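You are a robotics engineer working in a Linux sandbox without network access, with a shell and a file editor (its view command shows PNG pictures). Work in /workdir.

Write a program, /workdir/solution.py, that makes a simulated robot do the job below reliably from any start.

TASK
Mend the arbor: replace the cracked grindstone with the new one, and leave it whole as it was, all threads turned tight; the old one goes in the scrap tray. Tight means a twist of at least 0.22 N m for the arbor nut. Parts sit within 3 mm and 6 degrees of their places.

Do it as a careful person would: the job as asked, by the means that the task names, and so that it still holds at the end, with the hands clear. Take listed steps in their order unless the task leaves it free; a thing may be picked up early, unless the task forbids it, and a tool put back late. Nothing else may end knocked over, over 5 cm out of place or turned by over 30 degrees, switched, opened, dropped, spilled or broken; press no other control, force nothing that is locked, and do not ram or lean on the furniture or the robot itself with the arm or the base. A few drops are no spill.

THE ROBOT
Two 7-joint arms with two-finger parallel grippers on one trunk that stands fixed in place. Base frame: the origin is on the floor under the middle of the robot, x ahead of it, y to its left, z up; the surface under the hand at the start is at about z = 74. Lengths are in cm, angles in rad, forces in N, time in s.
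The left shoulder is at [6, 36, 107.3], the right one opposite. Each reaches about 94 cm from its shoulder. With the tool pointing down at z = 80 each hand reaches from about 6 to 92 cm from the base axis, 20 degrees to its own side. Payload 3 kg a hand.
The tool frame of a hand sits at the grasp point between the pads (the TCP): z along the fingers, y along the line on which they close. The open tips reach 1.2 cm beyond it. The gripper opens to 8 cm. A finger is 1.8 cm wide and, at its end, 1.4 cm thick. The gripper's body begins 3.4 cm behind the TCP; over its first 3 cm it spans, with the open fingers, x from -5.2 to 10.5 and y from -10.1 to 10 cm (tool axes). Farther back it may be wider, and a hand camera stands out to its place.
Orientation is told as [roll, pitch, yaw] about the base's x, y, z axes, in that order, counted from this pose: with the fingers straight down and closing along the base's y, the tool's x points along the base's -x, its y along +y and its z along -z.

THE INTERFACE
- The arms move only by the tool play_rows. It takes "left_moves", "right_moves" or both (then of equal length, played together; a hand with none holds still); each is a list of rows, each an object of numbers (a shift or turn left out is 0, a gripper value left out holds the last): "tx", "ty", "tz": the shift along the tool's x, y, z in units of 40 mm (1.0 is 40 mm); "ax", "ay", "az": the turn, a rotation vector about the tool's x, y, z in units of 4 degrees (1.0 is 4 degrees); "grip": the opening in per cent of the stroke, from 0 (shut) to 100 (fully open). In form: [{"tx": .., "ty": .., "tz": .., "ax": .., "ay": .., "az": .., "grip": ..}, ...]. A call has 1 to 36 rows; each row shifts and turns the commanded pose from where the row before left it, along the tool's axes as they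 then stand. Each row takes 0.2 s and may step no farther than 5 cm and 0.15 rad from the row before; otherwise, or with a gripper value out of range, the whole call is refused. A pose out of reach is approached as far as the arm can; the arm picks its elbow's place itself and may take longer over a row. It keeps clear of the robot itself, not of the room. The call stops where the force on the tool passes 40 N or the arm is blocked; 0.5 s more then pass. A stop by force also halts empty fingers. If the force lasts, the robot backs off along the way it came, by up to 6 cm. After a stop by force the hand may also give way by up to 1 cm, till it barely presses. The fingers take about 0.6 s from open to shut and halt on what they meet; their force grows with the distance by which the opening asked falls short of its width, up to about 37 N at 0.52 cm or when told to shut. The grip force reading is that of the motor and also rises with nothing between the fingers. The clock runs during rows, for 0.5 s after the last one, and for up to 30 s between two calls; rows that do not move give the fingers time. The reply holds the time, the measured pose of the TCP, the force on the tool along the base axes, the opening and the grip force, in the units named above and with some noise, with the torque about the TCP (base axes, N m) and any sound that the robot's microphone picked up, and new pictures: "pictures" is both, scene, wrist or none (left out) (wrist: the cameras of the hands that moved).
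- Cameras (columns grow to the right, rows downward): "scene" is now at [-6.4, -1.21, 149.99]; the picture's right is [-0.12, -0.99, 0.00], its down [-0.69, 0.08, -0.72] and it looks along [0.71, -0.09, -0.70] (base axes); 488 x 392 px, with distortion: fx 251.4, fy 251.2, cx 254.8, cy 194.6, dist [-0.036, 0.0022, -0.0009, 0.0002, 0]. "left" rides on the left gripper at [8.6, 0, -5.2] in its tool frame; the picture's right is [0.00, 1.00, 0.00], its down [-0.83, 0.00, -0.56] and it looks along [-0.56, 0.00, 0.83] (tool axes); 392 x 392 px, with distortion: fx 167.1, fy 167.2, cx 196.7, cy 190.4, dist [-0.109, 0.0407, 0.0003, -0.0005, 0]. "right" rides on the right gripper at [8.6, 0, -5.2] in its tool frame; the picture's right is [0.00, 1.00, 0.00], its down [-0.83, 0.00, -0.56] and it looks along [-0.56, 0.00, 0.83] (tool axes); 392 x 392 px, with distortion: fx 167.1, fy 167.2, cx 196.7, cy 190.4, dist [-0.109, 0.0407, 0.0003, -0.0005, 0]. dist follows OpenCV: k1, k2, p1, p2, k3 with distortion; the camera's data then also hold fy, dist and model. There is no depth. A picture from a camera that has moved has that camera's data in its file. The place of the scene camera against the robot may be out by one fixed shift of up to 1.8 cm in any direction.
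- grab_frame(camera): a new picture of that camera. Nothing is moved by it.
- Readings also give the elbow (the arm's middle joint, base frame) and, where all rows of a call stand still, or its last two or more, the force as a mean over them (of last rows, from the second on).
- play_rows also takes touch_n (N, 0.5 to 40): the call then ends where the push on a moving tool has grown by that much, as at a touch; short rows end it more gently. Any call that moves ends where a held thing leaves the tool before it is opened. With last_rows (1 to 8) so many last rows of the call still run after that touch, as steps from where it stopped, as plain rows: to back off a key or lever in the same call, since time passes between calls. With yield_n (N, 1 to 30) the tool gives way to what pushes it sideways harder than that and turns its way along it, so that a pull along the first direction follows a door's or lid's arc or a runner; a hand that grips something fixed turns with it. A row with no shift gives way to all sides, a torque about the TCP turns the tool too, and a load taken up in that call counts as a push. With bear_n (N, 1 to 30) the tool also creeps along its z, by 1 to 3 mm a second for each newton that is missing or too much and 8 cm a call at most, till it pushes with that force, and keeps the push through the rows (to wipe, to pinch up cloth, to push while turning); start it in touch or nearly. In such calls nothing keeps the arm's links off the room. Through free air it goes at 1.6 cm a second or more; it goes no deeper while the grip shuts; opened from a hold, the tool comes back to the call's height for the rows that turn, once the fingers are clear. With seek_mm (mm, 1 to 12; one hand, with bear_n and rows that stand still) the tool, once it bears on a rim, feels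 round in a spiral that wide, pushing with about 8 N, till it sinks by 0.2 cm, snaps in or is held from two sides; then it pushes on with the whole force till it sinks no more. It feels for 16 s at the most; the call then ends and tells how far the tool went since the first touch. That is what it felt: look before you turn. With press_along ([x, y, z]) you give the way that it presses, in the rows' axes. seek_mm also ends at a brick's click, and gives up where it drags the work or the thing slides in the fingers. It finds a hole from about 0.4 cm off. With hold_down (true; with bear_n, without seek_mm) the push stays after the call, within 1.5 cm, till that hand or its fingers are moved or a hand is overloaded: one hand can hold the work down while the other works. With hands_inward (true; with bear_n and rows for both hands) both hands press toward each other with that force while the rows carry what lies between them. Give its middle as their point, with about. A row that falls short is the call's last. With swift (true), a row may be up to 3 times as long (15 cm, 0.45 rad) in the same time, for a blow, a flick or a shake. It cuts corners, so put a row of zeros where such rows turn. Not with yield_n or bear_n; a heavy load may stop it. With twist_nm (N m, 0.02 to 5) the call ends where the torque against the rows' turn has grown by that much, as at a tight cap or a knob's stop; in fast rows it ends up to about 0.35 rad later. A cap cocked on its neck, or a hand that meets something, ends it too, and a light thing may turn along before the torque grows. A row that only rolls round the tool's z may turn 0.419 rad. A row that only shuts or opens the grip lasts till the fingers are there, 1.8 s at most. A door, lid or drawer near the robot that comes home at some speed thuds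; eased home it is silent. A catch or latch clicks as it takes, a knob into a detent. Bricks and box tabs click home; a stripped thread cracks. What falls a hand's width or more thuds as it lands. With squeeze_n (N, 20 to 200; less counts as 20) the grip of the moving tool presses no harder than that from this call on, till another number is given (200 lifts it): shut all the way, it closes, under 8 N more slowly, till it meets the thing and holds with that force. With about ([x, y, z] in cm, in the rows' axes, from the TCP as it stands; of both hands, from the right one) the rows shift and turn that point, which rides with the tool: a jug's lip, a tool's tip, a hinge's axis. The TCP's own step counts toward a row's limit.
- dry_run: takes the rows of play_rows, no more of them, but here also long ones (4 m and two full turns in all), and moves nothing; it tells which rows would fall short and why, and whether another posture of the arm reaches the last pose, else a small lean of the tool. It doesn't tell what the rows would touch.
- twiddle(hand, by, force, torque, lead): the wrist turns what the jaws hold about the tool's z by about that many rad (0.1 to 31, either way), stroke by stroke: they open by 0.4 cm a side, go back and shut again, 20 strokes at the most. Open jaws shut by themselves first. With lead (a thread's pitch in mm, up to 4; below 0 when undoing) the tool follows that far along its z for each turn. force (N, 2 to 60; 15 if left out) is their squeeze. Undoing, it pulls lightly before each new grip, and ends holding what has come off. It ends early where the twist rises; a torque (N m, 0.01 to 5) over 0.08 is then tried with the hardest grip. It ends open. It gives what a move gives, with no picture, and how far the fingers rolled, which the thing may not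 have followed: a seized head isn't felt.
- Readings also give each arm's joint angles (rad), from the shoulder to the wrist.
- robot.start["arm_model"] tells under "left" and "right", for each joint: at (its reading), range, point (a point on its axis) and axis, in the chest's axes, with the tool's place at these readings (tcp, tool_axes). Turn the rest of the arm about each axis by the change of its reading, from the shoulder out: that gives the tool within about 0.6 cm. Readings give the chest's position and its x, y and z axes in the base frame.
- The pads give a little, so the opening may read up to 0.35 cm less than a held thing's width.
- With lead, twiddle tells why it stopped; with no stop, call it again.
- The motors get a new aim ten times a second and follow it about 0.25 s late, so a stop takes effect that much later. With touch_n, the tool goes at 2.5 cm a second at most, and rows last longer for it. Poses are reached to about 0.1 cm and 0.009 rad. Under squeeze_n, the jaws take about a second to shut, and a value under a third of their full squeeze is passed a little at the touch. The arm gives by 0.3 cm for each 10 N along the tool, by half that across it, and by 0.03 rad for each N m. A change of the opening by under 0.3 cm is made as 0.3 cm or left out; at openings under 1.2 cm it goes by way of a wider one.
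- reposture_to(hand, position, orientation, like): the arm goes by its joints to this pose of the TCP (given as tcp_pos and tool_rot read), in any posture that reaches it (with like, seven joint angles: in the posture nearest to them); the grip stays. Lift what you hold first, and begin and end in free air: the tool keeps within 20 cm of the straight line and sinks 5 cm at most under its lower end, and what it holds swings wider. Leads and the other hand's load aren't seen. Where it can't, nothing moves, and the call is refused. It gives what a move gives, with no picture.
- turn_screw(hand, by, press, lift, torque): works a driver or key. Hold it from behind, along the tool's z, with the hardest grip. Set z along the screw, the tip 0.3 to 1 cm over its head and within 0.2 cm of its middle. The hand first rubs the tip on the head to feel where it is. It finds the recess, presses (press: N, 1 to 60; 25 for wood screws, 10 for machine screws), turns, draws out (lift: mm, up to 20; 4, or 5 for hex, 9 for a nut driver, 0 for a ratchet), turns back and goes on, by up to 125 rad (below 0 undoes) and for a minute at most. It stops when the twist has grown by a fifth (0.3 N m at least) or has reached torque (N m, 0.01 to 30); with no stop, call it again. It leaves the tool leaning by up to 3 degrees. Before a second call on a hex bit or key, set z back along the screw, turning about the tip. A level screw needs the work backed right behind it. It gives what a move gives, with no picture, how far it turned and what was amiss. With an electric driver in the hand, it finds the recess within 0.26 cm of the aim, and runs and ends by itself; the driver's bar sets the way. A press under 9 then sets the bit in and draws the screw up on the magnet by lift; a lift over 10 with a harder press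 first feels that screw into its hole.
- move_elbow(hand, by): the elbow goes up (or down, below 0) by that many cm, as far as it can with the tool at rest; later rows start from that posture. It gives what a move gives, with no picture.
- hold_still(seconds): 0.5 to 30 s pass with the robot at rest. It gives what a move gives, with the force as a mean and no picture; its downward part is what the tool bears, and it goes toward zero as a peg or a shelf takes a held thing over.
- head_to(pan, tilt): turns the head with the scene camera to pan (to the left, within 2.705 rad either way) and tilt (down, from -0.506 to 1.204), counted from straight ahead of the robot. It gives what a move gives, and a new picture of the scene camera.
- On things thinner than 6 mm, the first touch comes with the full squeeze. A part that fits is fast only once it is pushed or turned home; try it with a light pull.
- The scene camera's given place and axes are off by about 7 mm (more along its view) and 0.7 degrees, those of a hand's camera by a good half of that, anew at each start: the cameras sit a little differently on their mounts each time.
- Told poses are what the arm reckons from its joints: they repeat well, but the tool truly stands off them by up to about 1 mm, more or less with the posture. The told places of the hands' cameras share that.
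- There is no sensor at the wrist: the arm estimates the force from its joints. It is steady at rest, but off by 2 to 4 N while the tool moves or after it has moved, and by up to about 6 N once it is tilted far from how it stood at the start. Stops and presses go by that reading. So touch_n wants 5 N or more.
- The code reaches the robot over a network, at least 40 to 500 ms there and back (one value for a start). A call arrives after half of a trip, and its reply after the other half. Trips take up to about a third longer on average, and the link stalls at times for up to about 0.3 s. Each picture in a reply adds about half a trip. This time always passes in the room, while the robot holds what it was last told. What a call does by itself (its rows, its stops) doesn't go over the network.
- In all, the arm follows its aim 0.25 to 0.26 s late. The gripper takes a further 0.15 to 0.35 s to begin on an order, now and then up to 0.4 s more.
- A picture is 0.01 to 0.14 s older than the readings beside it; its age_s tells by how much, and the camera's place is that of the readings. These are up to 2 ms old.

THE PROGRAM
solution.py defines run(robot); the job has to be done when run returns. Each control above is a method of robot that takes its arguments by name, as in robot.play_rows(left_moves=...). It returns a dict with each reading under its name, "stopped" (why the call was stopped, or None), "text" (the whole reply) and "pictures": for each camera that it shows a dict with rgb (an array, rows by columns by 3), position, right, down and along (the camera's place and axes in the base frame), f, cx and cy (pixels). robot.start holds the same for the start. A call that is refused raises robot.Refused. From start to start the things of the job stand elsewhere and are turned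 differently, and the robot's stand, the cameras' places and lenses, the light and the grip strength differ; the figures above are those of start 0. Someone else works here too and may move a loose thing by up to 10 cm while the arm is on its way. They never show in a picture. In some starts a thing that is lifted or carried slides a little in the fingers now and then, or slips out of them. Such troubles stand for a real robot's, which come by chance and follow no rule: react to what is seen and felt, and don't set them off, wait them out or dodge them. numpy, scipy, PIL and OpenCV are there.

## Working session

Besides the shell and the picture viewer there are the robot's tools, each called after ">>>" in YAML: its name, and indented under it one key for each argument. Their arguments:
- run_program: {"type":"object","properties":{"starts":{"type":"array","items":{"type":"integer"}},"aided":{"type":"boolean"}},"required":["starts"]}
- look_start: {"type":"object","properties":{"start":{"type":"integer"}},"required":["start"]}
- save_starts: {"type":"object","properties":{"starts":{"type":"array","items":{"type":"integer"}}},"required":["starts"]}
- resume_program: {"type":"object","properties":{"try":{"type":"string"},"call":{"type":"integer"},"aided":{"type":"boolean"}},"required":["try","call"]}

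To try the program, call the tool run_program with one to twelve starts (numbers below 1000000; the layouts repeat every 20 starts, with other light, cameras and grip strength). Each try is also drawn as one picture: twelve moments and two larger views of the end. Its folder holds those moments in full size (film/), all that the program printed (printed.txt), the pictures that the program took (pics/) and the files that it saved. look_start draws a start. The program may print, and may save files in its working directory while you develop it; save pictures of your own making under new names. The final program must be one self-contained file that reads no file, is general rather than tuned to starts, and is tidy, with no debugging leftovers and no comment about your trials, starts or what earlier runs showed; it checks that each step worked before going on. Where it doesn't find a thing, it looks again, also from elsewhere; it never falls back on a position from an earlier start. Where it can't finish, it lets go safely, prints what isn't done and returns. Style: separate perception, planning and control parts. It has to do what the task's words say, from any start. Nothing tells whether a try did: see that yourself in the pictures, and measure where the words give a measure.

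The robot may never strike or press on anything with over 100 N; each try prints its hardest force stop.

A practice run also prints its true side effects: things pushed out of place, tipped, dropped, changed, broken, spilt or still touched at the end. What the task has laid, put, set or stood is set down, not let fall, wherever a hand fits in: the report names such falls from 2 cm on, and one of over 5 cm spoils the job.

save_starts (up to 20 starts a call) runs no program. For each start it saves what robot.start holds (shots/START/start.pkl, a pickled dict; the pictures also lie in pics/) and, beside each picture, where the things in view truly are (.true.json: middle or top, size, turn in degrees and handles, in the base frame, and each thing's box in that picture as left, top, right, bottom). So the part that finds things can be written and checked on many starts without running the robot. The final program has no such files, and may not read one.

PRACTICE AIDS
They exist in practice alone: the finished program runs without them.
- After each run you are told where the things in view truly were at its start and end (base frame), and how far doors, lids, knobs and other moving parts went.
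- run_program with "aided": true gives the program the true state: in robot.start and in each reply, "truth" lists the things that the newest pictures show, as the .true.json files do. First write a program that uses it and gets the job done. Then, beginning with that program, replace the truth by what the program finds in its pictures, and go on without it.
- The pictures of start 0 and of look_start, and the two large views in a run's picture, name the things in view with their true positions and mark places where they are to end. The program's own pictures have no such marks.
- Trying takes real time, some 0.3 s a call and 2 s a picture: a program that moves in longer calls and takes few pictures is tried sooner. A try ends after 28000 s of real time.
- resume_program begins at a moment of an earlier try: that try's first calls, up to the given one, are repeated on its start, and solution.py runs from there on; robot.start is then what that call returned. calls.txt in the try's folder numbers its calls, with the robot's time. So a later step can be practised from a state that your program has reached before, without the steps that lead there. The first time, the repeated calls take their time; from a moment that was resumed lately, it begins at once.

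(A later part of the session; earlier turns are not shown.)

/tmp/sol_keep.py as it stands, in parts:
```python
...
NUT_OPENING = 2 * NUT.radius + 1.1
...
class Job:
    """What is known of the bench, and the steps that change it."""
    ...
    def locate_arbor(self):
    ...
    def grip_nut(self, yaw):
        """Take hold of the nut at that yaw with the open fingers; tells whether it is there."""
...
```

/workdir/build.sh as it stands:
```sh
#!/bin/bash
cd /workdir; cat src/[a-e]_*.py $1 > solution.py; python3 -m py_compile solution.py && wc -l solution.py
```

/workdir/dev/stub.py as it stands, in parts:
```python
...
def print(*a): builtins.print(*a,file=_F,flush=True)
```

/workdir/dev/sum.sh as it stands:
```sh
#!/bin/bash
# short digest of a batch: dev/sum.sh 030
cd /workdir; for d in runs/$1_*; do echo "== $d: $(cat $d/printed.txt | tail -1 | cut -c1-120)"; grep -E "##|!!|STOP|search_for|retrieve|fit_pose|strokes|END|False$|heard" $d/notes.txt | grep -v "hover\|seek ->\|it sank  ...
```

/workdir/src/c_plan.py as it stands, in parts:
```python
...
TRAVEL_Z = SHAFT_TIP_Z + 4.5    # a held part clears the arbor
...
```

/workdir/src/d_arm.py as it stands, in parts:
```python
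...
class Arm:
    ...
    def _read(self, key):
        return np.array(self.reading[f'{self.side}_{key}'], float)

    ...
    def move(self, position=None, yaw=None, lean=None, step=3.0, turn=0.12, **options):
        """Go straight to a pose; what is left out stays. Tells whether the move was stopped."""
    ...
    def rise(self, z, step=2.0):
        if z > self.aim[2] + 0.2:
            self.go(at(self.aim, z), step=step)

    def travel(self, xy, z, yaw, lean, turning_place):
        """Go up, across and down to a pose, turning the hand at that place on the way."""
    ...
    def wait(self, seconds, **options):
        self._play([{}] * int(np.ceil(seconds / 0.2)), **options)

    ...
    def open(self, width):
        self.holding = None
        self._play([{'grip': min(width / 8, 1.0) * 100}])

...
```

>>> run_program:
  starts: [60,62,65,67,69,72,73,74,75,78,79,91]

```text
start 60: the program ran to its end; ended at 847 s after 448 calls; force stops 0; side effects: none; picture: runs/037_start60/film.png
truly, at the start (base frame, cm): new grindstone middle [57.0, -19.3, 75.2], turned 134.0 degrees; steel flange middle [71.5, -11.0, 83.8], turned -90.0 degrees; spacer sleeve middle [71.5, -11.0, 85.0], turned -90.0 degrees; arbor nut middle [71.5, -11.0, 86.4], turned -90.0 degrees; cracked grindstone middle [71.5, -11.0, 82.1], turned -90.0 degrees; arbor tray top [73.0, 12.2, 74.4], turned -118.0 degrees; polish bar middle [64.0, 28.5, 74.8], turned 3.0 degrees; scrap tray middle [73.0, 12.2, 75.5], turned -118.0 degrees
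truly, at the end (base frame, cm): new grindstone middle [71.5, -11.1, 82.1], turned 135.0 degrees; steel flange middle [71.6, -11.0, 83.8], turned -66.0 degrees; spacer sleeve middle [71.5, -11.0, 85.0], turned -90.0 degrees; arbor nut middle [71.5, -11.0, 86.4], turned -140.0 degrees; cracked grindstone middle [72.8, 12.1, 75.6], turned -77.0 degrees; arbor tray top [73.0, 12.2, 74.4], turned -118.0 degrees; brown mailer right front ear middle [55.3, 49.9, 74.1], turned to -0.0 degrees (shut 90.0, open 0.0); polish bar middle [64.0, 28.5, 74.8], turned 3.0 degrees; brown mailer right inner wall middle [64.8, 40.6, 74.1], turned to 0.0 degrees (shut 90.0, open 0.0); brown mailer right outer wall middle [64.8, 48.5, 74.1], turned to -0.0 degrees (shut 90.0, open 0.0)
truly, parts that move: brown mailer right front ear turns from 90 (shut) to 0 (open) degrees: -0 at the start, -0 to -0 on the way, -0 at the end; brown mailer right inner wall turns from 90 (shut) to 0 (open) degrees: 0 at the start, 0 to 0 on the way, 0 at the end; brown mailer right wall top turns from 90 (shut) to 0 (open) degrees: 0 at the start, 0 to 0 on the way, 0 at the end; brown mailer right outer wall turns from 90 (shut) to 0 (open) degrees: -0 at the start, -0 to -0 on the way, -0 at the end; brown mailer right back ear turns from 90 (shut) to 0 (open) degrees: 0 at the start, 0 to 0 on the way, 0 at the end; brown mailer right lid wing turns from 90 (shut) to 0 (open) degrees: 0 at the start, 0 to 0 on the way, 0 at the end
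The arbor is mended.

start 62: the program ran to its end; ended at 779 s after 372 calls; force stops 0; side effects: none; picture: runs/037_start62/film.png
truly, at the start (base frame, cm): new grindstone middle [60.7, -36.8, 75.2], turned -76.0 degrees; steel flange middle [71.5, -16.0, 83.8], turned -90.0 degrees; spacer sleeve middle [71.5, -16.0, 85.0], turned -90.0 degrees; arbor nut middle [71.5, -16.0, 86.4], turned -90.0 degrees; cracked grindstone middle [71.5, -16.0, 82.1], turned -90.0 degrees; arbor tray top [60.0, -3.7, 74.4], turned -68.0 degrees; scrap tray middle [60.0, -3.7, 75.5], turned -68.0 degrees
truly, at the end (base frame, cm): new grindstone middle [71.5, -15.9, 82.1], turned -76.0 degrees; steel flange middle [71.5, -16.0, 83.8], turned -90.0 degrees; arbor nut middle [71.5, -16.0, 86.4], turned -141.0 degrees; cracked grindstone middle [60.3, -3.6, 75.6], turned -107.0 degrees; arbor tray top [60.0, -3.7, 74.4], turned -68.0 degrees; brown mailer right front ear middle [55.3, 44.9, 74.1], turned to -0.0 degrees (shut 90.0, open 0.0); brown mailer right wall top middle [64.7, 39.5, 74.1], turned to 0.0 degrees (shut 90.0, open 0.0); brown mailer right inner wall middle [64.7, 35.6, 74.1], turned to 0.0 degrees (shut 90.0, open 0.0); brown mailer front wall middle [55.2, 57.0, 74.1], turned to -0.0 degrees (shut 90.0, open 0.0); brown mailer right outer wall middle [64.7, 43.5, 74.1], turned to -0.0 degrees (shut 90.0, open 0.0); polish bar middle [64.0, 23.5, 74.8], turned 3.0 degrees
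truly, parts that move: brown mailer right front ear turns from 90 (shut) to 0 (open) degrees: -0 at the start, -0 to -0 on the way, -0 at the end; brown mailer right wall top turns from 90 (shut) to 0 (open) degrees: 0 at the start, 0 to 0 on the way, 0 at the end; brown mailer right inner wall turns from 90 (shut) to 0 (open) degrees: 0 at the start, 0 to 0 on the way, 0 at the end; brown mailer front wall turns from 90 (shut) to 0 (open) degrees: -0 at the start, -0 to -0 on the way, -0 at the end; brown mailer right outer wall turns from 90 (shut) to 0 (open) degrees: -0 at the start, -0 to -0 on the way, -0 at the end
The arbor is mended.

start 65: the program ran to its end; ended at 725 s after 367 calls; force stops 0; side effects: none; picture: runs/037_start65/film.png
truly, at the start (base frame, cm): new grindstone middle [40.1, -40.2, 75.2], turned -126.0 degrees; steel flange middle [46.5, -11.0, 83.8], turned -90.0 degrees; spacer sleeve middle [46.5, -11.0, 85.0], turned -90.0 degrees; arbor nut middle [46.5, -11.0, 86.4], turned -90.0 degrees; cracked grindstone middle [46.5, -11.0, 82.1], turned -90.0 degrees; arbor tray top [42.3, 7.7, 74.4], turned -108.0 degrees; scrap tray middle [42.3, 7.7, 75.5], turned -108.0 degrees; dressing stick middle [54.5, 28.5, 74.8], turned -4.0 degrees; polish bar middle [39.0, 28.5, 74.8], turned 3.0 degrees; leaflet middle [69.1, -22.0, 87.3], turned -100.0 degrees
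truly, at the end (base frame, cm): new grindstone middle [46.6, -11.0, 82.1], turned -92.0 degrees; steel flange middle [46.5, -11.0, 83.8], turned -90.0 degrees; spacer sleeve middle [46.5, -10.9, 85.0], turned -90.0 degrees; arbor nut middle [46.5, -11.0, 86.4], turned -140.0 degrees; cracked grindstone middle [42.6, 7.9, 75.6], turned -67.0 degrees; arbor tray top [42.3, 7.7, 74.4], turned -108.0 degrees; leaflet middle [69.1, -22.0, 87.3], turned -100.0 degrees; brown mailer right inner wall middle [39.7, 40.6, 74.1], turned to 0.0 degrees (shut 90.0, open 0.0); brown mailer right wall top middle [39.7, 44.5, 74.1], turned to 0.0 degrees (shut 90.0, open 0.0); polish bar middle [39.0, 28.5, 74.8], turned 3.0 degrees; brown mailer right outer wall middle [39.7, 48.5, 74.1], turned to -0.0 degrees (shut 90.0, open 0.0); brown mailer right back ear middle [49.1, 49.9, 74.1], turned to 0.0 degrees (shut 90.0, open 0.0); dressing stick middle [54.5, 28.5, 74.8], turned -4.0 degrees; brown mailer right front ear middle [30.3, 49.9, 74.1], turned to -0.0 degrees (shut 90.0, open 0.0); brown mailer right lid wing middle [58.7, 50.6, 74.1], turned to 0.0 degrees (shut 90.0, open 0.0); brown mailer middle [39.7, 62.0, 74.1], turned -90.0 degrees
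truly, parts that move: brown mailer right inner wall turns from 90 (shut) to 0 (open) degrees: 0 at the start, 0 to 0 on the way, 0 at the end; brown mailer right wall top turns from 90 (shut) to 0 (open) degrees: 0 at the start, 0 to 0 on the way, 0 at the end; brown mailer right outer wall turns from 90 (shut) to 0 (open) degrees: -0 at the start, -0 to -0 on the way, -0 at the end; brown mailer right back ear turns from 90 (shut) to 0 (open) degrees: 0 at the start, 0 to 0 on the way, 0 at the end; brown mailer right front ear turns from 90 (shut) to 0 (open) degrees: -0 at the start, -0 to -0 on the way, -0 at the end; brown mailer right lid wing turns from 90 (shut) to 0 (open) degrees: 0 at the start, 0 to 0 on the way, 0 at the end
The arbor is mended.

start 67: the program ran to its end; ended at 802 s after 429 calls; force stops 0; side effects: none; picture: runs/037_start67/film.png
truly, at the start (base frame, cm): new grindstone middle [63.1, -39.1, 75.2], turned -15.0 degrees; steel flange middle [66.5, -16.0, 83.8], turned -90.0 degrees; arbor nut middle [66.5, -16.0, 86.4], turned -90.0 degrees; cracked grindstone middle [66.5, -16.0, 82.1], turned -90.0 degrees; arbor tray top [55.8, -5.5, 74.4], turned -100.0 degrees; scrap tray middle [55.8, -5.5, 75.5], turned -100.0 degrees; polish bar middle [59.0, 23.5, 74.8], turned 3.0 degrees
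truly, at the end (base frame, cm): new grindstone middle [66.5, -16.0, 82.1], turned -15.0 degrees; steel flange middle [66.5, -16.0, 83.8], turned -99.0 degrees; arbor nut middle [66.5, -16.0, 86.4], turned 177.0 degrees; cracked grindstone middle [55.8, -5.3, 75.6], turned -62.0 degrees; arbor tray top [55.8, -5.5, 74.4], turned -100.0 degrees; brown mailer right front ear middle [50.3, 44.9, 74.1], turned to -0.0 degrees (shut 90.0, open 0.0); brown mailer right wall top middle [59.8, 39.5, 74.1], turned to 0.0 degrees (shut 90.0, open 0.0); brown mailer right inner wall middle [59.8, 35.6, 74.1], turned to 0.0 degrees (shut 90.0, open 0.0); brown mailer right outer wall middle [59.8, 43.5, 74.1], turned to -0.0 degrees (shut 90.0, open 0.0); brown mailer front wall middle [50.2, 57.0, 74.1], turned to -0.0 degrees (shut 90.0, open 0.0); polish bar middle [59.0, 23.5, 74.8], turned 3.0 degrees; scrap tray middle [55.8, -5.5, 75.5], turned -100.0 degrees; brown mailer middle [59.8, 57.0, 74.1], turned -90.0 degrees
truly, parts that move: brown mailer right inner wall turns from 90 (shut) to 0 (open) degrees: 0 at the start, 0 to 0 on the way, 0 at the end; brown mailer right front ear turns from 90 (shut) to 0 (open) degrees: -0 at the start, -0 to -0 on the way, -0 at the end; brown mailer right wall top turns from 90 (shut) to 0 (open) degrees: 0 at the start, 0 to 0 on the way, 0 at the end; brown mailer right outer wall turns from 90 (shut) to 0 (open) degrees: -0 at the start, -0 to -0 on the way, -0 at the end; brown mailer front wall turns from 90 (shut) to 0 (open) degrees: -0 at the start, -0 to -0 on the way, -0 at the end; brown mailer right back ear turns from 90 (shut) to 0 (open) degrees: 0 at the start, 0 to 0 on the way, 0 at the end; brown mailer right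 lid wing turns from 90 (shut) to 0 (open) degrees: 0 at the start, 0 to 0 on the way, 0 at the end
The arbor is mended.

start 69: the program ran to its end; ended at 679 s after 353 calls; force stops 0; side effects: none; picture: runs/037_start69/film.png
truly, at the start (base frame, cm): new grindstone middle [40.2, -9.1, 75.2], turned 89.0 degrees; steel flange middle [46.5, -11.0, 83.8], turned -90.0 degrees; spacer sleeve middle [46.5, -11.0, 85.0], turned -90.0 degrees; arbor nut middle [46.5, -11.0, 86.4], turned -90.0 degrees; cracked grindstone middle [46.5, -11.0, 82.1], turned -90.0 degrees; arbor tray top [37.0, 6.9, 74.4], turned -99.0 degrees; dressing stick middle [54.5, 28.5, 74.8], turned -4.0 degrees; polish bar middle [39.0, 28.5, 74.8], turned 3.0 degrees; scrap tray middle [37.0, 6.9, 75.5], turned -99.0 degrees; leaflet middle [73.6, -5.4, 87.3], turned -107.0 degrees
truly, at the end (base frame, cm): new grindstone middle [46.5, -11.0, 82.1], turned 66.0 degrees; steel flange middle [46.4, -11.0, 83.8], turned -90.0 degrees; spacer sleeve middle [46.5, -11.0, 85.0], turned -90.0 degrees; arbor nut middle [46.5, -11.0, 86.4], turned -143.0 degrees; cracked grindstone middle [37.3, 7.0, 75.6], turned -61.0 degrees; arbor tray top [37.0, 6.9, 74.4], turned -99.0 degrees; brown mailer right inner wall middle [39.8, 40.6, 74.1], turned to 0.0 degrees (shut 90.0, open 0.0); brown mailer right wall top middle [39.8, 44.5, 74.1], turned to 0.0 degrees (shut 90.0, open 0.0); polish bar middle [39.0, 28.5, 74.8], turned 3.0 degrees; brown mailer right outer wall middle [39.8, 48.5, 74.1], turned to -0.0 degrees (shut 90.0, open 0.0); brown mailer right back ear middle [49.2, 49.9, 74.1], turned to 0.0 degrees (shut 90.0, open 0.0); dressing stick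 middle [54.5, 28.5, 74.8], turned -4.0 degrees; brown mailer right front ear middle [30.3, 49.9, 74.1], turned to -0.0 degrees (shut 90.0, open 0.0); brown mailer right lid wing middle [58.7, 50.6, 74.1], turned to 0.0 degrees (shut 90.0, open 0.0); brown mailer middle [39.8, 62.0, 74.1], turned -90.0 degrees; brown mailer back wall middle [49.3, 62.0, 74.1], turned to -0.0 degrees (shut 90.0, open 0.0)
truly, parts that move: brown mailer right inner wall turns from 90 (shut) to 0 (open) degrees: 0 at the start, 0 to 0 on the way, 0 at the end; brown mailer right wall top turns from 90 (shut) to 0 (open) degrees: 0 at the start, 0 to 0 on the way, 0 at the end; brown mailer right outer wall turns from 90 (shut) to 0 (open) degrees: -0 at the start, -0 to -0 on the way, -0 at the end; brown mailer right back ear turns from 90 (shut) to 0 (open) degrees: 0 at the start, 0 to 0 on the way, 0 at the end; brown mailer right front ear turns from 90 (shut) to 0 (open) degrees: -0 at the start, -0 to -0 on the way, -0 at the end; brown mailer right lid wing turns from 90 (shut) to 0 (open) degrees: 0 at the start, 0 to 0 on the way, 0 at the end; brown mailer back wall turns from 90 (shut) to 0 (open) degrees: -0 at the start, -0 to -0 on the way, -0 at the end
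The arbor is mended.

start 72: the program ran to its end; ended at 749 s after 377 calls; force stops 0; side effects: none; picture: runs/037_start72/film.png
truly, at the start (base frame, cm): new grindstone middle [81.4, -30.1, 75.2], turned 130.0 degrees; steel flange middle [71.5, -11.0, 83.8], turned -90.0 degrees; spacer sleeve middle [71.5, -11.0, 85.0], turned -90.0 degrees; arbor nut middle [71.5, -11.0, 86.4], turned -90.0 degrees; cracked grindstone middle [71.5, -11.0, 82.1], turned -90.0 degrees; arbor tray top [61.6, 6.2, 74.4], turned -72.0 degrees; scrap tray middle [61.6, 6.2, 75.5], turned -72.0 degrees; polish bar middle [64.0, 28.5, 74.8], turned 3.0 degrees
truly, at the end (base frame, cm): new grindstone middle [71.6, -11.0, 82.1], turned 129.0 degrees; steel flange middle [71.6, -11.0, 83.8], turned -90.0 degrees; spacer sleeve middle [71.5, -10.9, 85.0], turned -85.0 degrees; arbor nut middle [71.5, -11.0, 86.4], turned -134.0 degrees; cracked grindstone middle [61.6, 6.2, 75.6], turned -113.0 degrees; arbor tray top [61.6, 6.2, 74.4], turned -72.0 degrees; brown mailer right front ear middle [55.3, 49.9, 74.1], turned to -0.0 degrees (shut 90.0, open 0.0); polish bar middle [64.0, 28.5, 74.8], turned 3.0 degrees; brown mailer right inner wall middle [64.7, 40.6, 74.1], turned to 0.0 degrees (shut 90.0, open 0.0); brown mailer right wall top middle [64.7, 44.5, 74.1], turned to 0.0 degrees (shut 90.0, open 0.0); brown mailer right outer wall middle [64.7, 48.5, 74.1], turned to -0.0 degrees (shut 90.0, open 0.0)
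truly, parts that move: brown mailer right front ear turns from 90 (shut) to 0 (open) degrees: -0 at the start, -0 to -0 on the way, -0 at the end; brown mailer right inner wall turns from 90 (shut) to 0 (open) degrees: 0 at the start, 0 to 0 on the way, 0 at the end; brown mailer right wall top turns from 90 (shut) to 0 (open) degrees: 0 at the start, 0 to 0 on the way, 0 at the end; brown mailer right outer wall turns from 90 (shut) to 0 (open) degrees: -0 at the start, -0 to -0 on the way, -0 at the end
The arbor is mended.

start 73: the program ran to its end; ended at 777 s after 418 calls; force stops 0; side effects: none; picture: runs/037_start73/film.png
truly, at the start (base frame, cm): new grindstone middle [74.1, -27.6, 75.2], turned -179.0 degrees; steel flange middle [76.5, -11.0, 83.8], turned -90.0 degrees; spacer sleeve middle [76.5, -11.0, 85.0], turned -90.0 degrees; arbor nut middle [76.5, -11.0, 86.4], turned -90.0 degrees; cracked grindstone middle [76.5, -11.0, 82.1], turned -90.0 degrees; arbor tray top [81.2, 10.5, 74.4], turned -112.0 degrees; polish bar middle [69.0, 28.5, 74.8], turned 3.0 degrees; scrap tray middle [81.2, 10.5, 75.5], turned -112.0 degrees
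truly, at the end (base frame, cm): new grindstone middle [76.5, -11.0, 82.1], turned -179.0 degrees; steel flange middle [76.5, -11.0, 83.8], turned -90.0 degrees; spacer sleeve middle [76.5, -11.0, 85.0], turned -90.0 degrees; arbor nut middle [76.5, -11.0, 86.4], turned -141.0 degrees; cracked grindstone middle [80.8, 10.9, 75.6], turned -84.0 degrees; arbor tray top [81.2, 10.5, 74.4], turned -112.0 degrees; brown mailer right front ear middle [60.3, 49.9, 74.1], turned to -0.0 degrees (shut 90.0, open 0.0)
truly, parts that move: brown mailer right inner wall turns from 90 (shut) to 0 (open) degrees: 0 at the start, 0 to 0 on the way, 0 at the end; brown mailer right front ear turns from 90 (shut) to 0 (open) degrees: -0 at the start, -0 to -0 on the way, -0 at the end; brown mailer right wall top turns from 90 (shut) to 0 (open) degrees: 0 at the start, 0 to 0 on the way, 0 at the end; brown mailer right outer wall turns from 90 (shut) to 0 (open) degrees: -0 at the start, -0 to -0 on the way, -0 at the end; brown mailer right back ear turns from 90 (shut) to 0 (open) degrees: 0 at the start, 0 to 0 on the way, 0 at the end; brown mailer right lid wing turns from 90 (shut) to 0 (open) degrees: 0 at the start, 0 to 0 on the way, 0 at the end
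The arbor is mended.

start 74: the program ran to its end; ended at 733 s after 349 calls; force stops 0; side effects: none; picture: runs/037_start74/film.png
truly, at the start (base frame, cm): new grindstone middle [47.3, -13.4, 75.2], turned -152.0 degrees; steel flange middle [56.5, -16.0, 83.8], turned -90.0 degrees; spacer sleeve middle [56.5, -16.0, 85.0], turned -90.0 degrees; arbor nut middle [56.5, -16.0, 86.4], turned -90.0 degrees; cracked grindstone middle [56.5, -16.0, 82.1], turned -90.0 degrees; arbor tray top [47.3, 1.4, 74.4], turned -76.0 degrees; scrap tray middle [47.3, 1.4, 75.5], turned -76.0 degrees; polish bar middle [49.0, 23.5, 74.8], turned 3.0 degrees; dressing stick middle [64.5, 23.5, 74.8], turned -4.0 degrees; brown mailer right inner wall middle [49.7, 35.6, 74.1], turned to 0.0 degrees (shut 90.0, open 0.0); leaflet middle [83.7, -4.9, 87.3], turned -103.0 degrees
truly, at the end (base frame, cm): new grindstone middle [56.5, -16.0, 82.1], turned -129.0 degrees; steel flange middle [56.5, -15.9, 83.8], turned -90.0 degrees; spacer sleeve middle [56.6, -16.0, 85.0], turned -91.0 degrees; arbor nut middle [56.5, -16.0, 86.4], turned -142.0 degrees; cracked grindstone middle [47.5, 1.6, 75.6], turned -113.0 degrees; arbor tray top [47.3, 1.4, 74.4], turned -76.0 degrees; brown mailer right front ear middle [40.3, 44.9, 74.1], turned to -0.0 degrees (shut 90.0, open 0.0); brown mailer right wall top middle [49.7, 39.5, 74.1], turned to 0.0 degrees (shut 90.0, open 0.0); brown mailer right inner wall middle [49.7, 35.6, 74.1], turned to 0.0 degrees (shut 90.0, open 0.0); brown mailer right outer wall middle [49.7, 43.5, 74.1], turned to -0.0 degrees (shut 90.0, open 0.0); polish bar middle [49.0, 23.5, 74.8], turned 3.0 degrees; brown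 mailer right back ear middle [59.1, 44.9, 74.1], turned to 0.0 degrees (shut 90.0, open 0.0); brown mailer front wall middle [40.2, 57.0, 74.1], turned to -0.0 degrees (shut 90.0, open 0.0); brown mailer middle [49.7, 57.0, 74.1], turned -90.0 degrees; brown mailer back wall middle [59.3, 57.0, 74.1], turned to -0.0 degrees (shut 90.0, open 0.0); dressing stick middle [64.5, 23.5, 74.8], turned -4.0 degrees
truly, parts that move: brown mailer right inner wall turns from 90 (shut) to 0 (open) degrees: 0 at the start, 0 to 0 on the way, 0 at the end; brown mailer right wall top turns from 90 (shut) to 0 (open) degrees: 0 at the start, 0 to 0 on the way, 0 at the end; brown mailer right outer wall turns from 90 (shut) to 0 (open) degrees: -0 at the start, -0 to -0 on the way, -0 at the end; brown mailer right front ear turns from 90 (shut) to 0 (open) degrees: -0 at the start, -0 to -0 on the way, -0 at the end; brown mailer right back ear turns from 90 (shut) to 0 (open) degrees: 0 at the start, 0 to 0 on the way, 0 at the end; brown mailer front wall turns from 90 (shut) to 0 (open) degrees: -0 at the start, -0 to -0 on the way, -0 at the end; brown mailer back wall turns from 90 (shut) to 0 (open) degrees: -0 at the start, -0 to -0 on the way, -0 at the end
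The arbor is mended.

start 75: the program ran to its end; ended at 689 s after 351 calls; force stops 0; side effects: none; picture: runs/037_start75/film.png
truly, at the start (base frame, cm): new grindstone middle [78.0, -26.4, 75.2], turned 161.0 degrees; steel flange middle [71.5, -21.0, 83.8], turned -90.0 degrees; arbor nut middle [71.5, -21.0, 86.4], turned -90.0 degrees; cracked grindstone middle [71.5, -21.0, 82.1], turned -90.0 degrees; arbor tray top [69.9, 1.9, 74.4], turned -80.0 degrees
truly, at the end (base frame, cm): new grindstone middle [71.4, -21.0, 82.1], turned 161.0 degrees; steel flange middle [71.6, -21.0, 83.8], turned -90.0 degrees; arbor nut middle [71.5, -21.0, 86.4], turned -142.0 degrees; cracked grindstone middle [70.2, 2.1, 75.6], turned -119.0 degrees; arbor tray top [69.9, 1.9, 74.4], turned -80.0 degrees; brown mailer right front ear middle [55.3, 39.9, 74.1], turned to -0.0 degrees (shut 90.0, open 0.0); brown mailer front wall middle [55.2, 52.0, 74.1], turned to -0.0 degrees (shut 90.0, open 0.0); brown mailer right outer wall middle [64.8, 38.5, 74.1], turned to -0.0 degrees (shut 90.0, open 0.0); brown mailer right wall top middle [64.8, 34.5, 74.1], turned to 0.0 degrees (shut 90.0, open 0.0); brown mailer right inner wall middle [64.8, 30.6, 74.1], turned to 0.0 degrees (shut 90.0, open 0.0); brown mailer middle [64.8, 52.0, 74.1], turned -90.0 degrees
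truly, parts that move: brown mailer right front ear turns from 90 (shut) to 0 (open) degrees: -0 at the start, -0 to -0 on the way, -0 at the end; brown mailer front wall turns from 90 (shut) to 0 (open) degrees: -0 at the start, -0 to -0 on the way, -0 at the end; brown mailer right outer wall turns from 90 (shut) to 0 (open) degrees: -0 at the start, -0 to -0 on the way, -0 at the end; brown mailer right wall top turns from 90 (shut) to 0 (open) degrees: 0 at the start, 0 to 0 on the way, 0 at the end; brown mailer right inner wall turns from 90 (shut) to 0 (open) degrees: 0 at the start, 0 to 0 on the way, 0 at the end; brown mailer right back ear turns from 90 (shut) to 0 (open) degrees: 0 at the start, 0 to 0 on the way, 0 at the end
The arbor is mended.

start 78: the program ran to its end; ended at 740 s after 358 calls; force stops 0; side effects: none; picture: runs/037_start78/film.png
truly, at the start (base frame, cm): new grindstone middle [57.7, -43.9, 75.2], turned 91.0 degrees; steel flange middle [56.5, -16.0, 83.8], turned -90.0 degrees; spacer sleeve middle [56.5, -16.0, 85.0], turned -90.0 degrees; arbor nut middle [56.5, -16.0, 86.4], turned -90.0 degrees; cracked grindstone middle [56.5, -16.0, 82.1], turned -90.0 degrees; arbor tray top [53.8, 5.5, 74.4], turned -63.0 degrees; scrap tray middle [53.8, 5.5, 75.5], turned -63.0 degrees; polish bar middle [49.0, 23.5, 74.8], turned 3.0 degrees; dressing stick middle [64.5, 23.5, 74.8], turned -4.0 degrees; brown mailer right inner wall middle [49.8, 35.6, 74.1], turned to 0.0 degrees (shut 90.0, open 0.0); leaflet middle [78.3, -3.1, 87.3], turned -76.0 degrees
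truly, at the end (base frame, cm): new grindstone middle [56.5, -16.0, 82.1], turned 90.0 degrees; steel flange middle [56.6, -16.0, 83.8], turned -90.0 degrees; spacer sleeve middle [56.5, -16.0, 85.0], turned -90.0 degrees; arbor nut middle [56.5, -16.0, 86.4], turned -169.0 degrees; cracked grindstone middle [54.3, 5.5, 75.6], turned -108.0 degrees; arbor tray top [53.8, 5.5, 74.4], turned -63.0 degrees; brown mailer right front ear middle [40.3, 44.9, 74.1], turned to -0.0 degrees (shut 90.0, open 0.0); brown mailer right wall top middle [49.8, 39.5, 74.1], turned to 0.0 degrees (shut 90.0, open 0.0); brown mailer right inner wall middle [49.8, 35.6, 74.1], turned to 0.0 degrees (shut 90.0, open 0.0); brown mailer right outer wall middle [49.8, 43.5, 74.1], turned to -0.0 degrees (shut 90.0, open 0.0); polish bar middle [49.0, 23.5, 74.8], turned 3.0 degrees; brown mailer right back ear middle [59.2, 44.9, 74.1], turned to 0.0 degrees (shut 90.0, open 0.0); brown mailer front wall middle [40.2, 57.0, 74.1], turned to -0.0 degrees (shut 90.0, open 0.0); brown mailer middle [49.8, 57.0, 74.1], turned -90.0 degrees; dressing stick middle [64.5, 23.5, 74.8], turned -4.0 degrees; brown mailer back wall middle [59.3, 57.0, 74.1], turned to -0.0 degrees (shut 90.0, open 0.0)
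truly, parts that move: brown mailer right inner wall turns from 90 (shut) to 0 (open) degrees: 0 at the start, 0 to 0 on the way, 0 at the end; brown mailer right wall top turns from 90 (shut) to 0 (open) degrees: 0 at the start, 0 to 0 on the way, 0 at the end; brown mailer right front ear turns from 90 (shut) to 0 (open) degrees: -0 at the start, -0 to -0 on the way, -0 at the end; brown mailer right outer wall turns from 90 (shut) to 0 (open) degrees: -0 at the start, -0 to -0 on the way, -0 at the end; brown mailer right back ear turns from 90 (shut) to 0 (open) degrees: 0 at the start, 0 to 0 on the way, 0 at the end; brown mailer front wall turns from 90 (shut) to 0 (open) degrees: -0 at the start, -0 to -0 on the way, -0 at the end; brown mailer back wall turns from 90 (shut) to 0 (open) degrees: -0 at the start, -0 to -0 on the way, -0 at the end
The arbor is mended.

start 79: the program ran to its end; ended at 742 s after 366 calls; force stops 0; side effects: none; picture: runs/037_start79/film.png
truly, at the start (base frame, cm): new grindstone middle [62.5, -23.4, 75.2], turned -42.0 degrees; steel flange middle [66.5, -11.0, 83.8], turned -90.0 degrees; arbor nut middle [66.5, -11.0, 86.4], turned -90.0 degrees; cracked grindstone middle [66.5, -11.0, 82.1], turned -90.0 degrees; arbor tray top [60.8, 3.8, 74.4], turned -58.0 degrees; scrap tray middle [60.8, 3.8, 75.5], turned -58.0 degrees; polish bar middle [59.0, 28.5, 74.8], turned 3.0 degrees; dressing stick middle [74.5, 28.5, 74.8], turned -4.0 degrees; leaflet middle [90.4, -3.6, 87.3], turned -92.0 degrees
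truly, at the end (base frame, cm): new grindstone middle [66.5, -11.0, 82.1], turned -54.0 degrees; steel flange middle [66.6, -11.0, 83.8], turned -90.0 degrees; arbor nut middle [66.5, -11.0, 86.4], turned -141.0 degrees; cracked grindstone middle [61.1, 3.9, 75.6], turned -96.0 degrees; arbor tray top [60.8, 3.8, 74.4], turned -58.0 degrees; brown mailer right front ear middle [50.3, 49.9, 74.1], turned to -0.0 degrees (shut 90.0, open 0.0); brown mailer right inner wall middle [59.7, 40.6, 74.1], turned to 0.0 degrees (shut 90.0, open 0.0); polish bar middle [59.0, 28.5, 74.8], turned 3.0 degrees; brown mailer right wall top middle [59.7, 44.5, 74.1], turned to 0.0 degrees (shut 90.0, open 0.0); brown mailer right outer wall middle [59.7, 48.5, 74.1], turned to -0.0 degrees (shut 90.0, open 0.0); brown mailer front wall middle [50.2, 62.0, 74.1], turned to -0.0 degrees (shut 90.0, open 0.0)
truly, parts that move: brown mailer right inner wall turns from 90 (shut) to 0 (open) degrees: 0 at the start, 0 to 0 on the way, 0 at the end; brown mailer right wall top turns from 90 (shut) to 0 (open) degrees: 0 at the start, 0 to 0 on the way, 0 at the end; brown mailer right front ear turns from 90 (shut) to 0 (open) degrees: -0 at the start, -0 to -0 on the way, -0 at the end; brown mailer right outer wall turns from 90 (shut) to 0 (open) degrees: -0 at the start, -0 to -0 on the way, -0 at the end; brown mailer front wall turns from 90 (shut) to 0 (open) degrees: -0 at the start, -0 to -0 on the way, -0 at the end
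The arbor is mended.

start 91: the program ran to its end; ended at 809 s after 359 calls; force stops 0; side effects: none; picture: runs/037_start91/film.png
truly, at the start (base frame, cm): new grindstone middle [44.1, -32.2, 75.2], turned 71.0 degrees; steel flange middle [46.5, -11.0, 83.8], turned -90.0 degrees; arbor nut middle [46.5, -11.0, 86.4], turned -90.0 degrees; cracked grindstone middle [46.5, -11.0, 82.1], turned -90.0 degrees; arbor tray top [41.7, 10.4, 74.4], turned -60.0 degrees; leaflet middle [64.5, -8.2, 87.3], turned -93.0 degrees; dressing stick middle [54.5, 28.5, 74.8], turned -4.0 degrees; scrap tray middle [41.7, 10.4, 75.5], turned -60.0 degrees; polish bar middle [39.0, 28.5, 74.8], turned 3.0 degrees
truly, at the end (base frame, cm): new grindstone middle [46.5, -11.0, 82.1], turned 71.0 degrees; steel flange middle [46.5, -11.0, 83.8], turned -90.0 degrees; arbor nut middle [46.5, -11.0, 86.4], turned -145.0 degrees; cracked grindstone middle [41.8, 10.6, 75.6], turned -96.0 degrees; arbor tray top [41.7, 10.4, 74.4], turned -60.0 degrees; brown mailer right inner wall middle [39.7, 40.6, 74.1], turned to 0.0 degrees (shut 90.0, open 0.0); polish bar middle [39.0, 28.5, 74.8], turned 3.0 degrees; brown mailer right wall top middle [39.7, 44.5, 74.1], turned to 0.0 degrees (shut 90.0, open 0.0); brown mailer right outer wall middle [39.7, 48.5, 74.1], turned to -0.0 degrees (shut 90.0, open 0.0); leaflet middle [64.5, -8.2, 87.3], turned -93.0 degrees; brown mailer right back ear middle [49.1, 49.9, 74.1], turned to 0.0 degrees (shut 90.0, open 0.0); dressing stick middle [54.5, 28.5, 74.8], turned -4.0 degrees; brown mailer right front ear middle [30.3, 49.9, 74.1], turned to -0.0 degrees (shut 90.0, open 0.0); brown mailer right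 lid wing middle [58.7, 50.6, 74.1], turned to 0.0 degrees (shut 90.0, open 0.0); brown mailer middle [39.7, 62.0, 74.1], turned -90.0 degrees; brown mailer back wall middle [49.3, 62.0, 74.1], turned to -0.0 degrees (shut 90.0, open 0.0)
truly, parts that move: brown mailer right inner wall turns from 90 (shut) to 0 (open) degrees: 0 at the start, 0 to 0 on the way, 0 at the end; brown mailer right wall top turns from 90 (shut) to 0 (open) degrees: 0 at the start, 0 to 0 on the way, 0 at the end; brown mailer right back ear turns from 90 (shut) to 0 (open) degrees: 0 at the start, 0 to 0 on the way, 0 at the end; brown mailer right lid wing turns from 90 (shut) to 0 (open) degrees: 0 at the start, 0 to 0 on the way, 0 at the end; brown mailer right outer wall turns from 90 (shut) to 0 (open) degrees: -0 at the start, -0 to -0 on the way, -0 at the end; brown mailer right front ear turns from 90 (shut) to 0 (open) degrees: -0 at the start, -0 to -0 on the way, -0 at the end; brown mailer back wall turns from 90 (shut) to 0 (open) degrees: -0 at the start, -0 to -0 on the way, -0 at the end
The arbor is mended.
```

```bash
cd /workdir && dev/sum.sh 037 130 | grep -v "elbow"
```

```text
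== runs/037_start60: The arbor is mended.
189    is_scrapped -> False
248 !! slip new grindstone [-14.58  -8.23  10.05] gap 0.0 ['g', 'take_level', 'rise', 'go', 'move']
284     ['heard: thud']
284 !! slip steel flange [ -1.83 -11.69  17.02] gap 0.0 ['travel', 'travel', '_cross', 'go', 'move']
448 strokes ... F1.9 F0.1 .2.2 .2.2
448 END twist 0.0 0.13 0.01 -0.15 0.13 0.35 0.33 grasp (33.8,)
== runs/037_start62: The arbor is mended.
221    take_level right spacer sleeve [ 59.34 -25.32  74.  ] Stance[ 59.34 -25.32  75.4 ] yaw 0.0 lean 0.00 open 4.0 room 3.6 -> F
372 strokes ... F0.3 ... F0.9 .2.2 .2.2 F1.0 .2.2 .2.2 F1.8 F0.1 F0.4 .2.2
372 END twist 0.05 0.19 -0.03 -0.05 -0.18 0.01 -0.11 grasp (36.5,)
== runs/037_start65: The arbor is mended.
367 strokes ... F1.8 F1.0 .2.2 .2.2
367 END twist 0.03 0.0 -0.04 -0.04 -0.21 0.27 0.21 grasp (34.8,)
== runs/037_start67: The arbor is mended.
157     ['heard: thud']
157 !! slip steel flange [-1.53 23.45  8.86] gap 2.58 ['park', 'g', 'lay', 'go', 'move']
235     ['heard: thud']
235 !! slip steel flange [-1.58 23.57 17.08] gap 0.0 ['g', 'take_level', 'rise', 'go', 'move']
255 !! slip steel flange [-0.   -0.05 15.03] gap 0.0 ['carry', 'g', 'put_on', 'go', 'move']
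281     ['heard: thud']
281 !! slip spacer sleeve [ -7.4  -12.24  17.16] gap 0.0 ['travel', 'travel', '_cross', 'go', 'move']
429 strokes ... F0.6 F0.1 .2.2 F0.4
429 END twist -0.17 -0.17 -0.04 -0.48 -0.3 -0.02 -0.2 grasp (31.8,)
== runs/037_start69: The arbor is mended.
353 strokes ... F2.0 F0.0 .2.2 F0.6
353 END twist 0.07 -0.14 0.06 -0.54 -0.21 0.63 -0.36 grasp (42.2,)
== runs/037_start72: The arbor is mended.
222    take_level right spacer sleeve [ 60.51 -21.93  74.  ] Stance[ 60.51 -21.93  75.4 ] yaw 0.0 lean 0.00 open 4.0 room 6.2 -> F
235 !! slip spacer sleeve [-17.94 -14.52  17.05] gap 2.12 ['g', 'take_level', 'rise', 'go', 'move']
236     ['heard: thud']
377 strokes ... F0.4 ... F2.1 F1.6 .2.2 F0.5
377 END twist 0.04 -0.01 -0.07 0.03 -0.1 0.03 -0.38 grasp (37.9,)
== runs/037_start73: The arbor is mended.
188    is_scrapped -> False
294    take_level right arbor nut [ 65.52 -21.96  74.  ] Stance[ 65.52 -21.96  75.4 ] yaw 0.0 lean 0.00 open 5.2 room 6.2 -> False
418 strokes ... F1.9 F0.0 F0.2 .2.2
418 END twist 0.15 0.04 0.1 -0.23 -0.09 -0.11 0.31 grasp (39.9,)
== runs/037_start74: The arbor is mended.
349 strokes ... F1.8 F0.2 F1.2 .2.2
349 END twist -0.04 0.15 -0.02 -0.08 -0.21 -0.04 0.17 grasp (39.5,)
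== runs/037_start75: The arbor is mended.
351 strokes ... F1.8 F0.4 .2.2 .2.2
351 END twist -0.06 0.06 -0.09 -0.11 -0.36 0.18 -0.02 grasp (29.8,)
== runs/037_start78: The arbor is mended.
358 strokes ... F-0.0 F0.1 F1.5 .2.2
358 END twist -0.17 -0.08 0.19 -0.18 -0.13 -0.15 0.37 grasp (43.2,)
== runs/037_start79: The arbor is mended.
366 strokes ... F1.7 F0.7 .2.2 .2.2
366 END twist 0.1 0.22 0.12 -0.1 0.1 0.52 0.39 grasp (40.4,)
== runs/037_start91: The arbor is mended.
359 strokes ... F1.8 F0.1 .2.2 .2.2
359 END twist -0.22 0.04 -0.11 -0.26 -0.33 0.05 0.12 grasp (29.2,)
```

```bash
cd /workdir && cat dev/tw.py | head -30; tail -22 runs/037_start72/calls.txt; cat > solution.py <<'E'
import numpy as np
def run(robot):
    def mz(n=40):
        m=[robot.play_rows(right_moves=[{}])['right_moment'][2] for _ in range(n)]
        return 'mean %.3f sd %.3f'%(np.mean(m),np.std(m))
    def nut():
        r=robot.play_rows(right_moves=[{}],pictures='both'); return [(t['centre'][2],t['yaw']) for t in r.get('truth') or [] if t['name']=='arbor nut']
    s=robot.start; print(s['right_tcp_pos'],s['right_tool_rot'],s['right_finger_gap'],nut())
    print('open',mz())
    robot.play_rows(right_moves=[{'az':-4.0}]*4)
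    r=robot.play_rows(right_moves=[{'grip':0}],squeeze_n=60.0); print('shut',r['right_grasp_force'],r['right_tool_rot'],mz())
    for k in range(2):
        r=robot.play_rows(right_moves=[{'az':1.7}]*4); print('turned',r['right_tool_rot'],mz())
    robot.play_rows(right_moves=[{'grip':56}]); print('open',mz(),nut())
E
```

```text
def run(robot):
    np.set_printoptions(suppress=True,precision=3,linewidth=200)
    job=Job(robot); arm=job.right; job.axis=arm.position[:2].copy(); job.nut_z=NUT_FREE_Z
    F=open('notes.txt','w')
    def tr():
        for t in arm.reading.get('truth') or []:
            if 'nut' in t['name']: return {k:v for k,v in t.items() if k in('middle','turn','position','yaw','turn_deg')}
    def rd(): return 'yaw %.3f M %.2f F %s'%(arm._read('tool_rot')[2],arm._read('moment')[2],arm._read('force'))
    arm.open(NUT_OPENING)
    for i in range(23):
        job.grip_nut(STROKE[1]); a=rd(); t0=arm.reading['t']
        st=arm.move(yaw=STROKE[0],twist_nm=MOST_TWIST); b=rd(); t1=arm.reading['t']
        arm.wait(0.6,pictures='wrist' if i>11 else 'none'); c=rd(); T=tr()
        arm.open(NUT_OPENING); d=rd()
        job.nut_z = max(job.nut_z - STROKE_RISE, NUT.seat)
        print(i,'%.1f'%(t1-t0),st,'|',a[:18],'|',b,'|',c[:18],'|',d,'|',T if i>11 else '',file=F,flush=True)
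    print(arm.reading.get('truth'),file=F)
356 705.7 s play_rows
357 707.2 s play_rows
358 708.1 s play_rows
359 709.0 s play_rows
360 711.4 s play_rows
361 712.9 s play_rows
362 714.7 s play_rows
363 722.4 s play_rows
364 723.6 s play_rows
365 724.5 s play_rows
366 726.8 s play_rows
367 728.6 s play_rows
368 731.2 s play_rows
369 732.5 s play_rows
370 734.0 s play_rows
371 736.0 s play_rows
372 738.7 s play_rows
373 739.6 s play_rows
374 742.5 s play_rows
375 745.2 s play_rows
376 747.9 s play_rows
377 748.7 s play_rows
```

>>> resume_program:
  try: "037_start72"
  call: 364
  aided: true

```text
start 72: the program ran to its end; ended at 912 s after 207 calls; force stops 0; side effects: none; picture: runs/038_start72/film.png
truly, at the start (base frame, cm): new grindstone middle [81.4, -30.1, 75.2], turned 130.0 degrees; steel flange middle [71.5, -11.0, 83.8], turned -90.0 degrees; spacer sleeve middle [71.5, -11.0, 85.0], turned -90.0 degrees; arbor nut middle [71.5, -11.0, 86.4], turned -90.0 degrees; cracked grindstone middle [71.5, -11.0, 82.1], turned -90.0 degrees; arbor tray top [61.6, 6.2, 74.4], turned -72.0 degrees; scrap tray middle [61.6, 6.2, 75.5], turned -72.0 degrees; polish bar middle [64.0, 28.5, 74.8], turned 3.0 degrees
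truly, at the end (base frame, cm): new grindstone middle [71.6, -11.0, 82.1], turned 130.0 degrees; steel flange middle [71.6, -11.0, 83.8], turned -90.0 degrees; spacer sleeve middle [71.5, -10.9, 85.0], turned -84.0 degrees; arbor nut middle [71.5, -11.0, 86.4], turned -140.0 degrees; cracked grindstone middle [61.6, 6.2, 75.6], turned -113.0 degrees; arbor tray top [61.6, 6.2, 74.4], turned -72.0 degrees; scrap tray middle [61.6, 6.2, 75.5], turned -72.0 degrees; leaflet middle [98.4, -16.9, 87.3], turned -86.0 degrees; brown mailer right front ear middle [55.3, 49.9, 74.1], turned to -0.0 degrees (shut 90.0, open 0.0); polish bar middle [64.0, 28.5, 74.8], turned 3.0 degrees; dressing stick middle [79.5, 28.5, 74.8], turned -4.0 degrees; brown mailer right inner wall middle [64.7, 40.6, 74.1], turned to 0.0 degrees (shut 90.0, open 0.0); brown mailer right wall top middle [64.7, 44.5, 74.1], turned to 0.0 degrees (shut 90.0, open 0.0); brown mailer right outer wall middle [64.7, 48.5, 74.1], turned to -0.0 degrees (shut 90.0, open 0.0)
truly, parts that move: brown mailer right front ear turns from 90 (shut) to 0 (open) degrees: -0 at the start, -0 to -0 on the way, -0 at the end; brown mailer right inner wall turns from 90 (shut) to 0 (open) degrees: 0 at the start, 0 to 0 on the way, 0 at the end; brown mailer right wall top turns from 90 (shut) to 0 (open) degrees: 0 at the start, 0 to 0 on the way, 0 at the end; brown mailer right outer wall turns from 90 (shut) to 0 (open) degrees: -0 at the start, -0 to -0 on the way, -0 at the end
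[71.54, -11.0, 87.1] [0.0, -0.002, -0.988] 4.54 [(86.4, -140.0)]
open mean -0.243 sd 0.014
shut 37.5 [0.005, 0.0, 0.126] mean -0.041 sd 0.162
turned [0.0, -0.002, -0.337] mean 0.084 sd 0.116
turned [0.0, -0.002, -0.808] mean -0.010 sd 0.050
open mean -0.136 sd 0.011 [(86.4, -140.0)]
```

```bash
cd /workdir && tail -18 runs/037_start91/calls.txt | tr '\n' ' '; echo; tail -18 runs/037_start65/calls.txt | tr '\n' ' '
```

```text
342 765.8 s play_rows 343 772.9 s play_rows 344 774.2 s play_rows 345 775.3 s play_rows 346 777.8 s play_rows 347 779.7 s play_rows 348 786.8 s play_rows 349 788.1 s play_rows 350 789.4 s play_rows 351 792.1 s play_rows 352 794.2 s play_rows 353 796.2 s play_rows 354 797.3 s play_rows 355 798.4 s play_rows 356 801.6 s play_rows 357 803.8 s play_rows 358 806.1 s play_rows 359 808.4 s play_rows 
350 692.0 s play_rows 351 693.0 s play_rows 352 693.9 s play_rows 353 696.1 s play_rows 354 697.8 s play_rows 355 704.7 s play_rows 356 705.9 s play_rows 357 707.0 s play_rows 358 709.4 s play_rows 359 710.3 s play_rows 360 712.9 s play_rows 361 714.1 s reposture_to 362 714.9 s play_rows 363 715.8 s play_rows 364 718.5 s play_rows 365 721.2 s play_rows 366 723.9 s play_rows 367 724.7 s play_rows 
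```

```bash
cd /workdir && cat > solution.py <<'E'
import numpy as np
def run(robot):
    def nut(r=None):
        r=r or robot.play_rows(right_moves=[{}],pictures='both'); return [(t['centre'][2],t['yaw']) for t in r.get('truth') or [] if t['name']=='arbor nut']
    s=robot.start; print(s['right_tcp_pos'],s['right_tool_rot'],s['right_finger_gap'],nut(s))
    for k in range(6):
        r=robot.play_rows(right_moves=[{'az':np.degrees(2.2)/19/4}]*19,twist_nm=0.6 if k<2 else 0.35,pictures='both'); print('turn',r['right_tool_rot'][2],r['right_moment'][2],(r['stopped'] or '')[:150],nut(r))
        r=robot.play_rows(right_moves=[{'grip':56}],pictures='both'); print('open',r['right_tool_rot'][2],r['right_moment'][2],nut(r))
        r=robot.play_rows(right_moves=[{'az':-np.degrees(1.2-r['right_tool_rot'][2])/8/4}]*8,pictures='both'); print('back',r['right_tool_rot'][2],r['right_moment'][2],nut(r))
        r=robot.play_rows(right_moves=[{'grip':0}],squeeze_n=60.0,pictures='both'); print('shut',r['right_tool_rot'][2],r['right_moment'][2],nut(r))
E
```

```text
(no output)
```

>>> resume_program:
  try: "037_start72"
  call: 367
  aided: true

```text
start 72: the program ran to its end; ended at 776 s after 24 calls; force stops 0; side effects: arbor nut is still touched; picture: runs/039_start72/film.png
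truly, at the start (base frame, cm): new grindstone middle [81.4, -30.1, 75.2], turned 130.0 degrees; steel flange middle [71.5, -11.0, 83.8], turned -90.0 degrees; spacer sleeve middle [71.5, -11.0, 85.0], turned -90.0 degrees; arbor nut middle [71.5, -11.0, 86.4], turned -90.0 degrees; cracked grindstone middle [71.5, -11.0, 82.1], turned -90.0 degrees; arbor tray top [61.6, 6.2, 74.4], turned -72.0 degrees; scrap tray middle [61.6, 6.2, 75.5], turned -72.0 degrees; polish bar middle [64.0, 28.5, 74.8], turned 3.0 degrees
truly, at the end (base frame, cm): new grindstone middle [71.6, -11.0, 82.1], turned 129.0 degrees; steel flange middle [71.6, -11.0, 83.8], turned -90.0 degrees; spacer sleeve middle [71.5, -10.9, 85.0], turned -85.0 degrees; arbor nut middle [71.5, -11.0, 86.4], turned -140.0 degrees; cracked grindstone middle [61.6, 6.2, 75.6], turned -113.0 degrees; arbor tray top [61.6, 6.2, 74.4], turned -72.0 degrees; scrap tray middle [61.6, 6.2, 75.5], turned -72.0 degrees; leaflet middle [98.4, -16.9, 87.3], turned -86.0 degrees; brown mailer right front ear middle [55.3, 49.9, 74.1], turned to -0.0 degrees (shut 90.0, open 0.0); polish bar middle [64.0, 28.5, 74.8], turned 3.0 degrees; dressing stick middle [79.5, 28.5, 74.8], turned -4.0 degrees; brown mailer right inner wall middle [64.7, 40.6, 74.1], turned to 0.0 degrees (shut 90.0, open 0.0); brown mailer right wall top middle [64.7, 44.5, 74.1], turned to 0.0 degrees (shut 90.0, open 0.0); brown mailer right outer wall middle [64.7, 48.5, 74.1], turned to -0.0 degrees (shut 90.0, open 0.0)
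truly, parts that move: brown mailer right front ear turns from 90 (shut) to 0 (open) degrees: -0 at the start, -0 to -0 on the way, -0 at the end; brown mailer right inner wall turns from 90 (shut) to 0 (open) degrees: 0 at the start, 0 to 0 on the way, 0 at the end; brown mailer right wall top turns from 90 (shut) to 0 (open) degrees: 0 at the start, 0 to 0 on the way, 0 at the end; brown mailer right outer wall turns from 90 (shut) to 0 (open) degrees: -0 at the start, -0 to -0 on the way, -0 at the end
[71.51, -11.02, 87.11] [0.0, -0.002, 1.216] 3.31 [(86.4, -140.0)]
turn 0.728 -0.38 stopped in row 6 (right hand): the torque grew by the amount asked; the commanded pose is now the measured one [(86.4, -134.0)]
open 0.728 -0.23 [(86.4, -134.0)]
back 1.201 0.24 [(86.4, -134.0)]
shut 1.201 0.07 [(86.4, -134.0)]
turn -0.986 0.34  [(86.4, -140.0)]
open -0.997 0.08 [(86.4, -140.0)]
back 1.209 0.04 [(86.4, -140.0)]
shut 1.203 -0.24 [(86.4, -140.0)]
turn 1.082 -0.27 stopped in row 3 (right hand): the torque grew by the amount asked; the commanded pose is now the measured one [(86.4, -140.0)]
open 1.082 -0.09 [(86.4, -140.0)]
back 1.206 -0.22 [(86.4, -140.0)]
shut 1.206 -0.07 [(86.4, -140.0)]
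turn 1.089 -0.2 stopped in row 3 (right hand): the torque grew by the amount asked; the commanded pose is now the measured one [(86.4, -140.0)]
open 1.089 -0.01 [(86.4, -140.0)]
back 1.195 0.06 [(86.4, -140.0)]
shut 1.195 0.04 [(86.4, -140.0)]
turn 1.042 -0.28 stopped in row 3 (right hand): the torque grew by the amount asked; the commanded pose is now the measured one [(86.4, -140.0)]
open 1.043 -0.15 [(86.4, -140.0)]
back 1.203 -0.09 [(86.4, -140.0)]
shut 1.203 -0.07 [(86.4, -140.0)]
turn 1.091 -0.03 stopped in row 3 (right hand): the torque grew by the amount asked; the commanded pose is now the measured one [(86.4, -140.0)]
open 1.091 -0.03 [(86.4, -140.0)]
back 1.203 -0.05 [(86.4, -140.0)]
shut 1.203 -0.23 [(86.4, -140.0)]
```

```bash
cd /workdir && cat > dev/tw2.py <<'E'


def run(robot):
    job=Job(robot); arm=job.right; job.locate_arbor(); job.travel(arm,job.axis); arm.open(NUT_OPENING)
    def nut():
        arm.wait(0.2,pictures='both'); return [t['yaw'] for t in arm.reading.get('truth') or [] if t['name']=='arbor nut']
    def stroke(sq,a,b):
        arm.SQUEEZE=sq; job.grip_nut(a); g=arm._read('grasp_force'); arm.move(yaw=b); y1=arm._read('tool_rot')[2]; arm.open(NUT_OPENING)
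        print('sq',sq,'g',g,'%.1f'%(b-a),'give %.3f'%(y1-arm._read('tool_rot')[2]),nut(),end=' | ')
    print(nut())
    for sq in (20.,24.,28.,60.,60.): stroke(sq,0.5,-0.3)
    print()
    stroke(60.,-0.3,0.5); print()
    for sq in (20.,20.,24.,28.,60.): stroke(sq,0.5,-0.5)
    arm.rise(TRAVEL_Z)
E
./build.sh dev/tw2.py
```

```text
1146 solution.py
```

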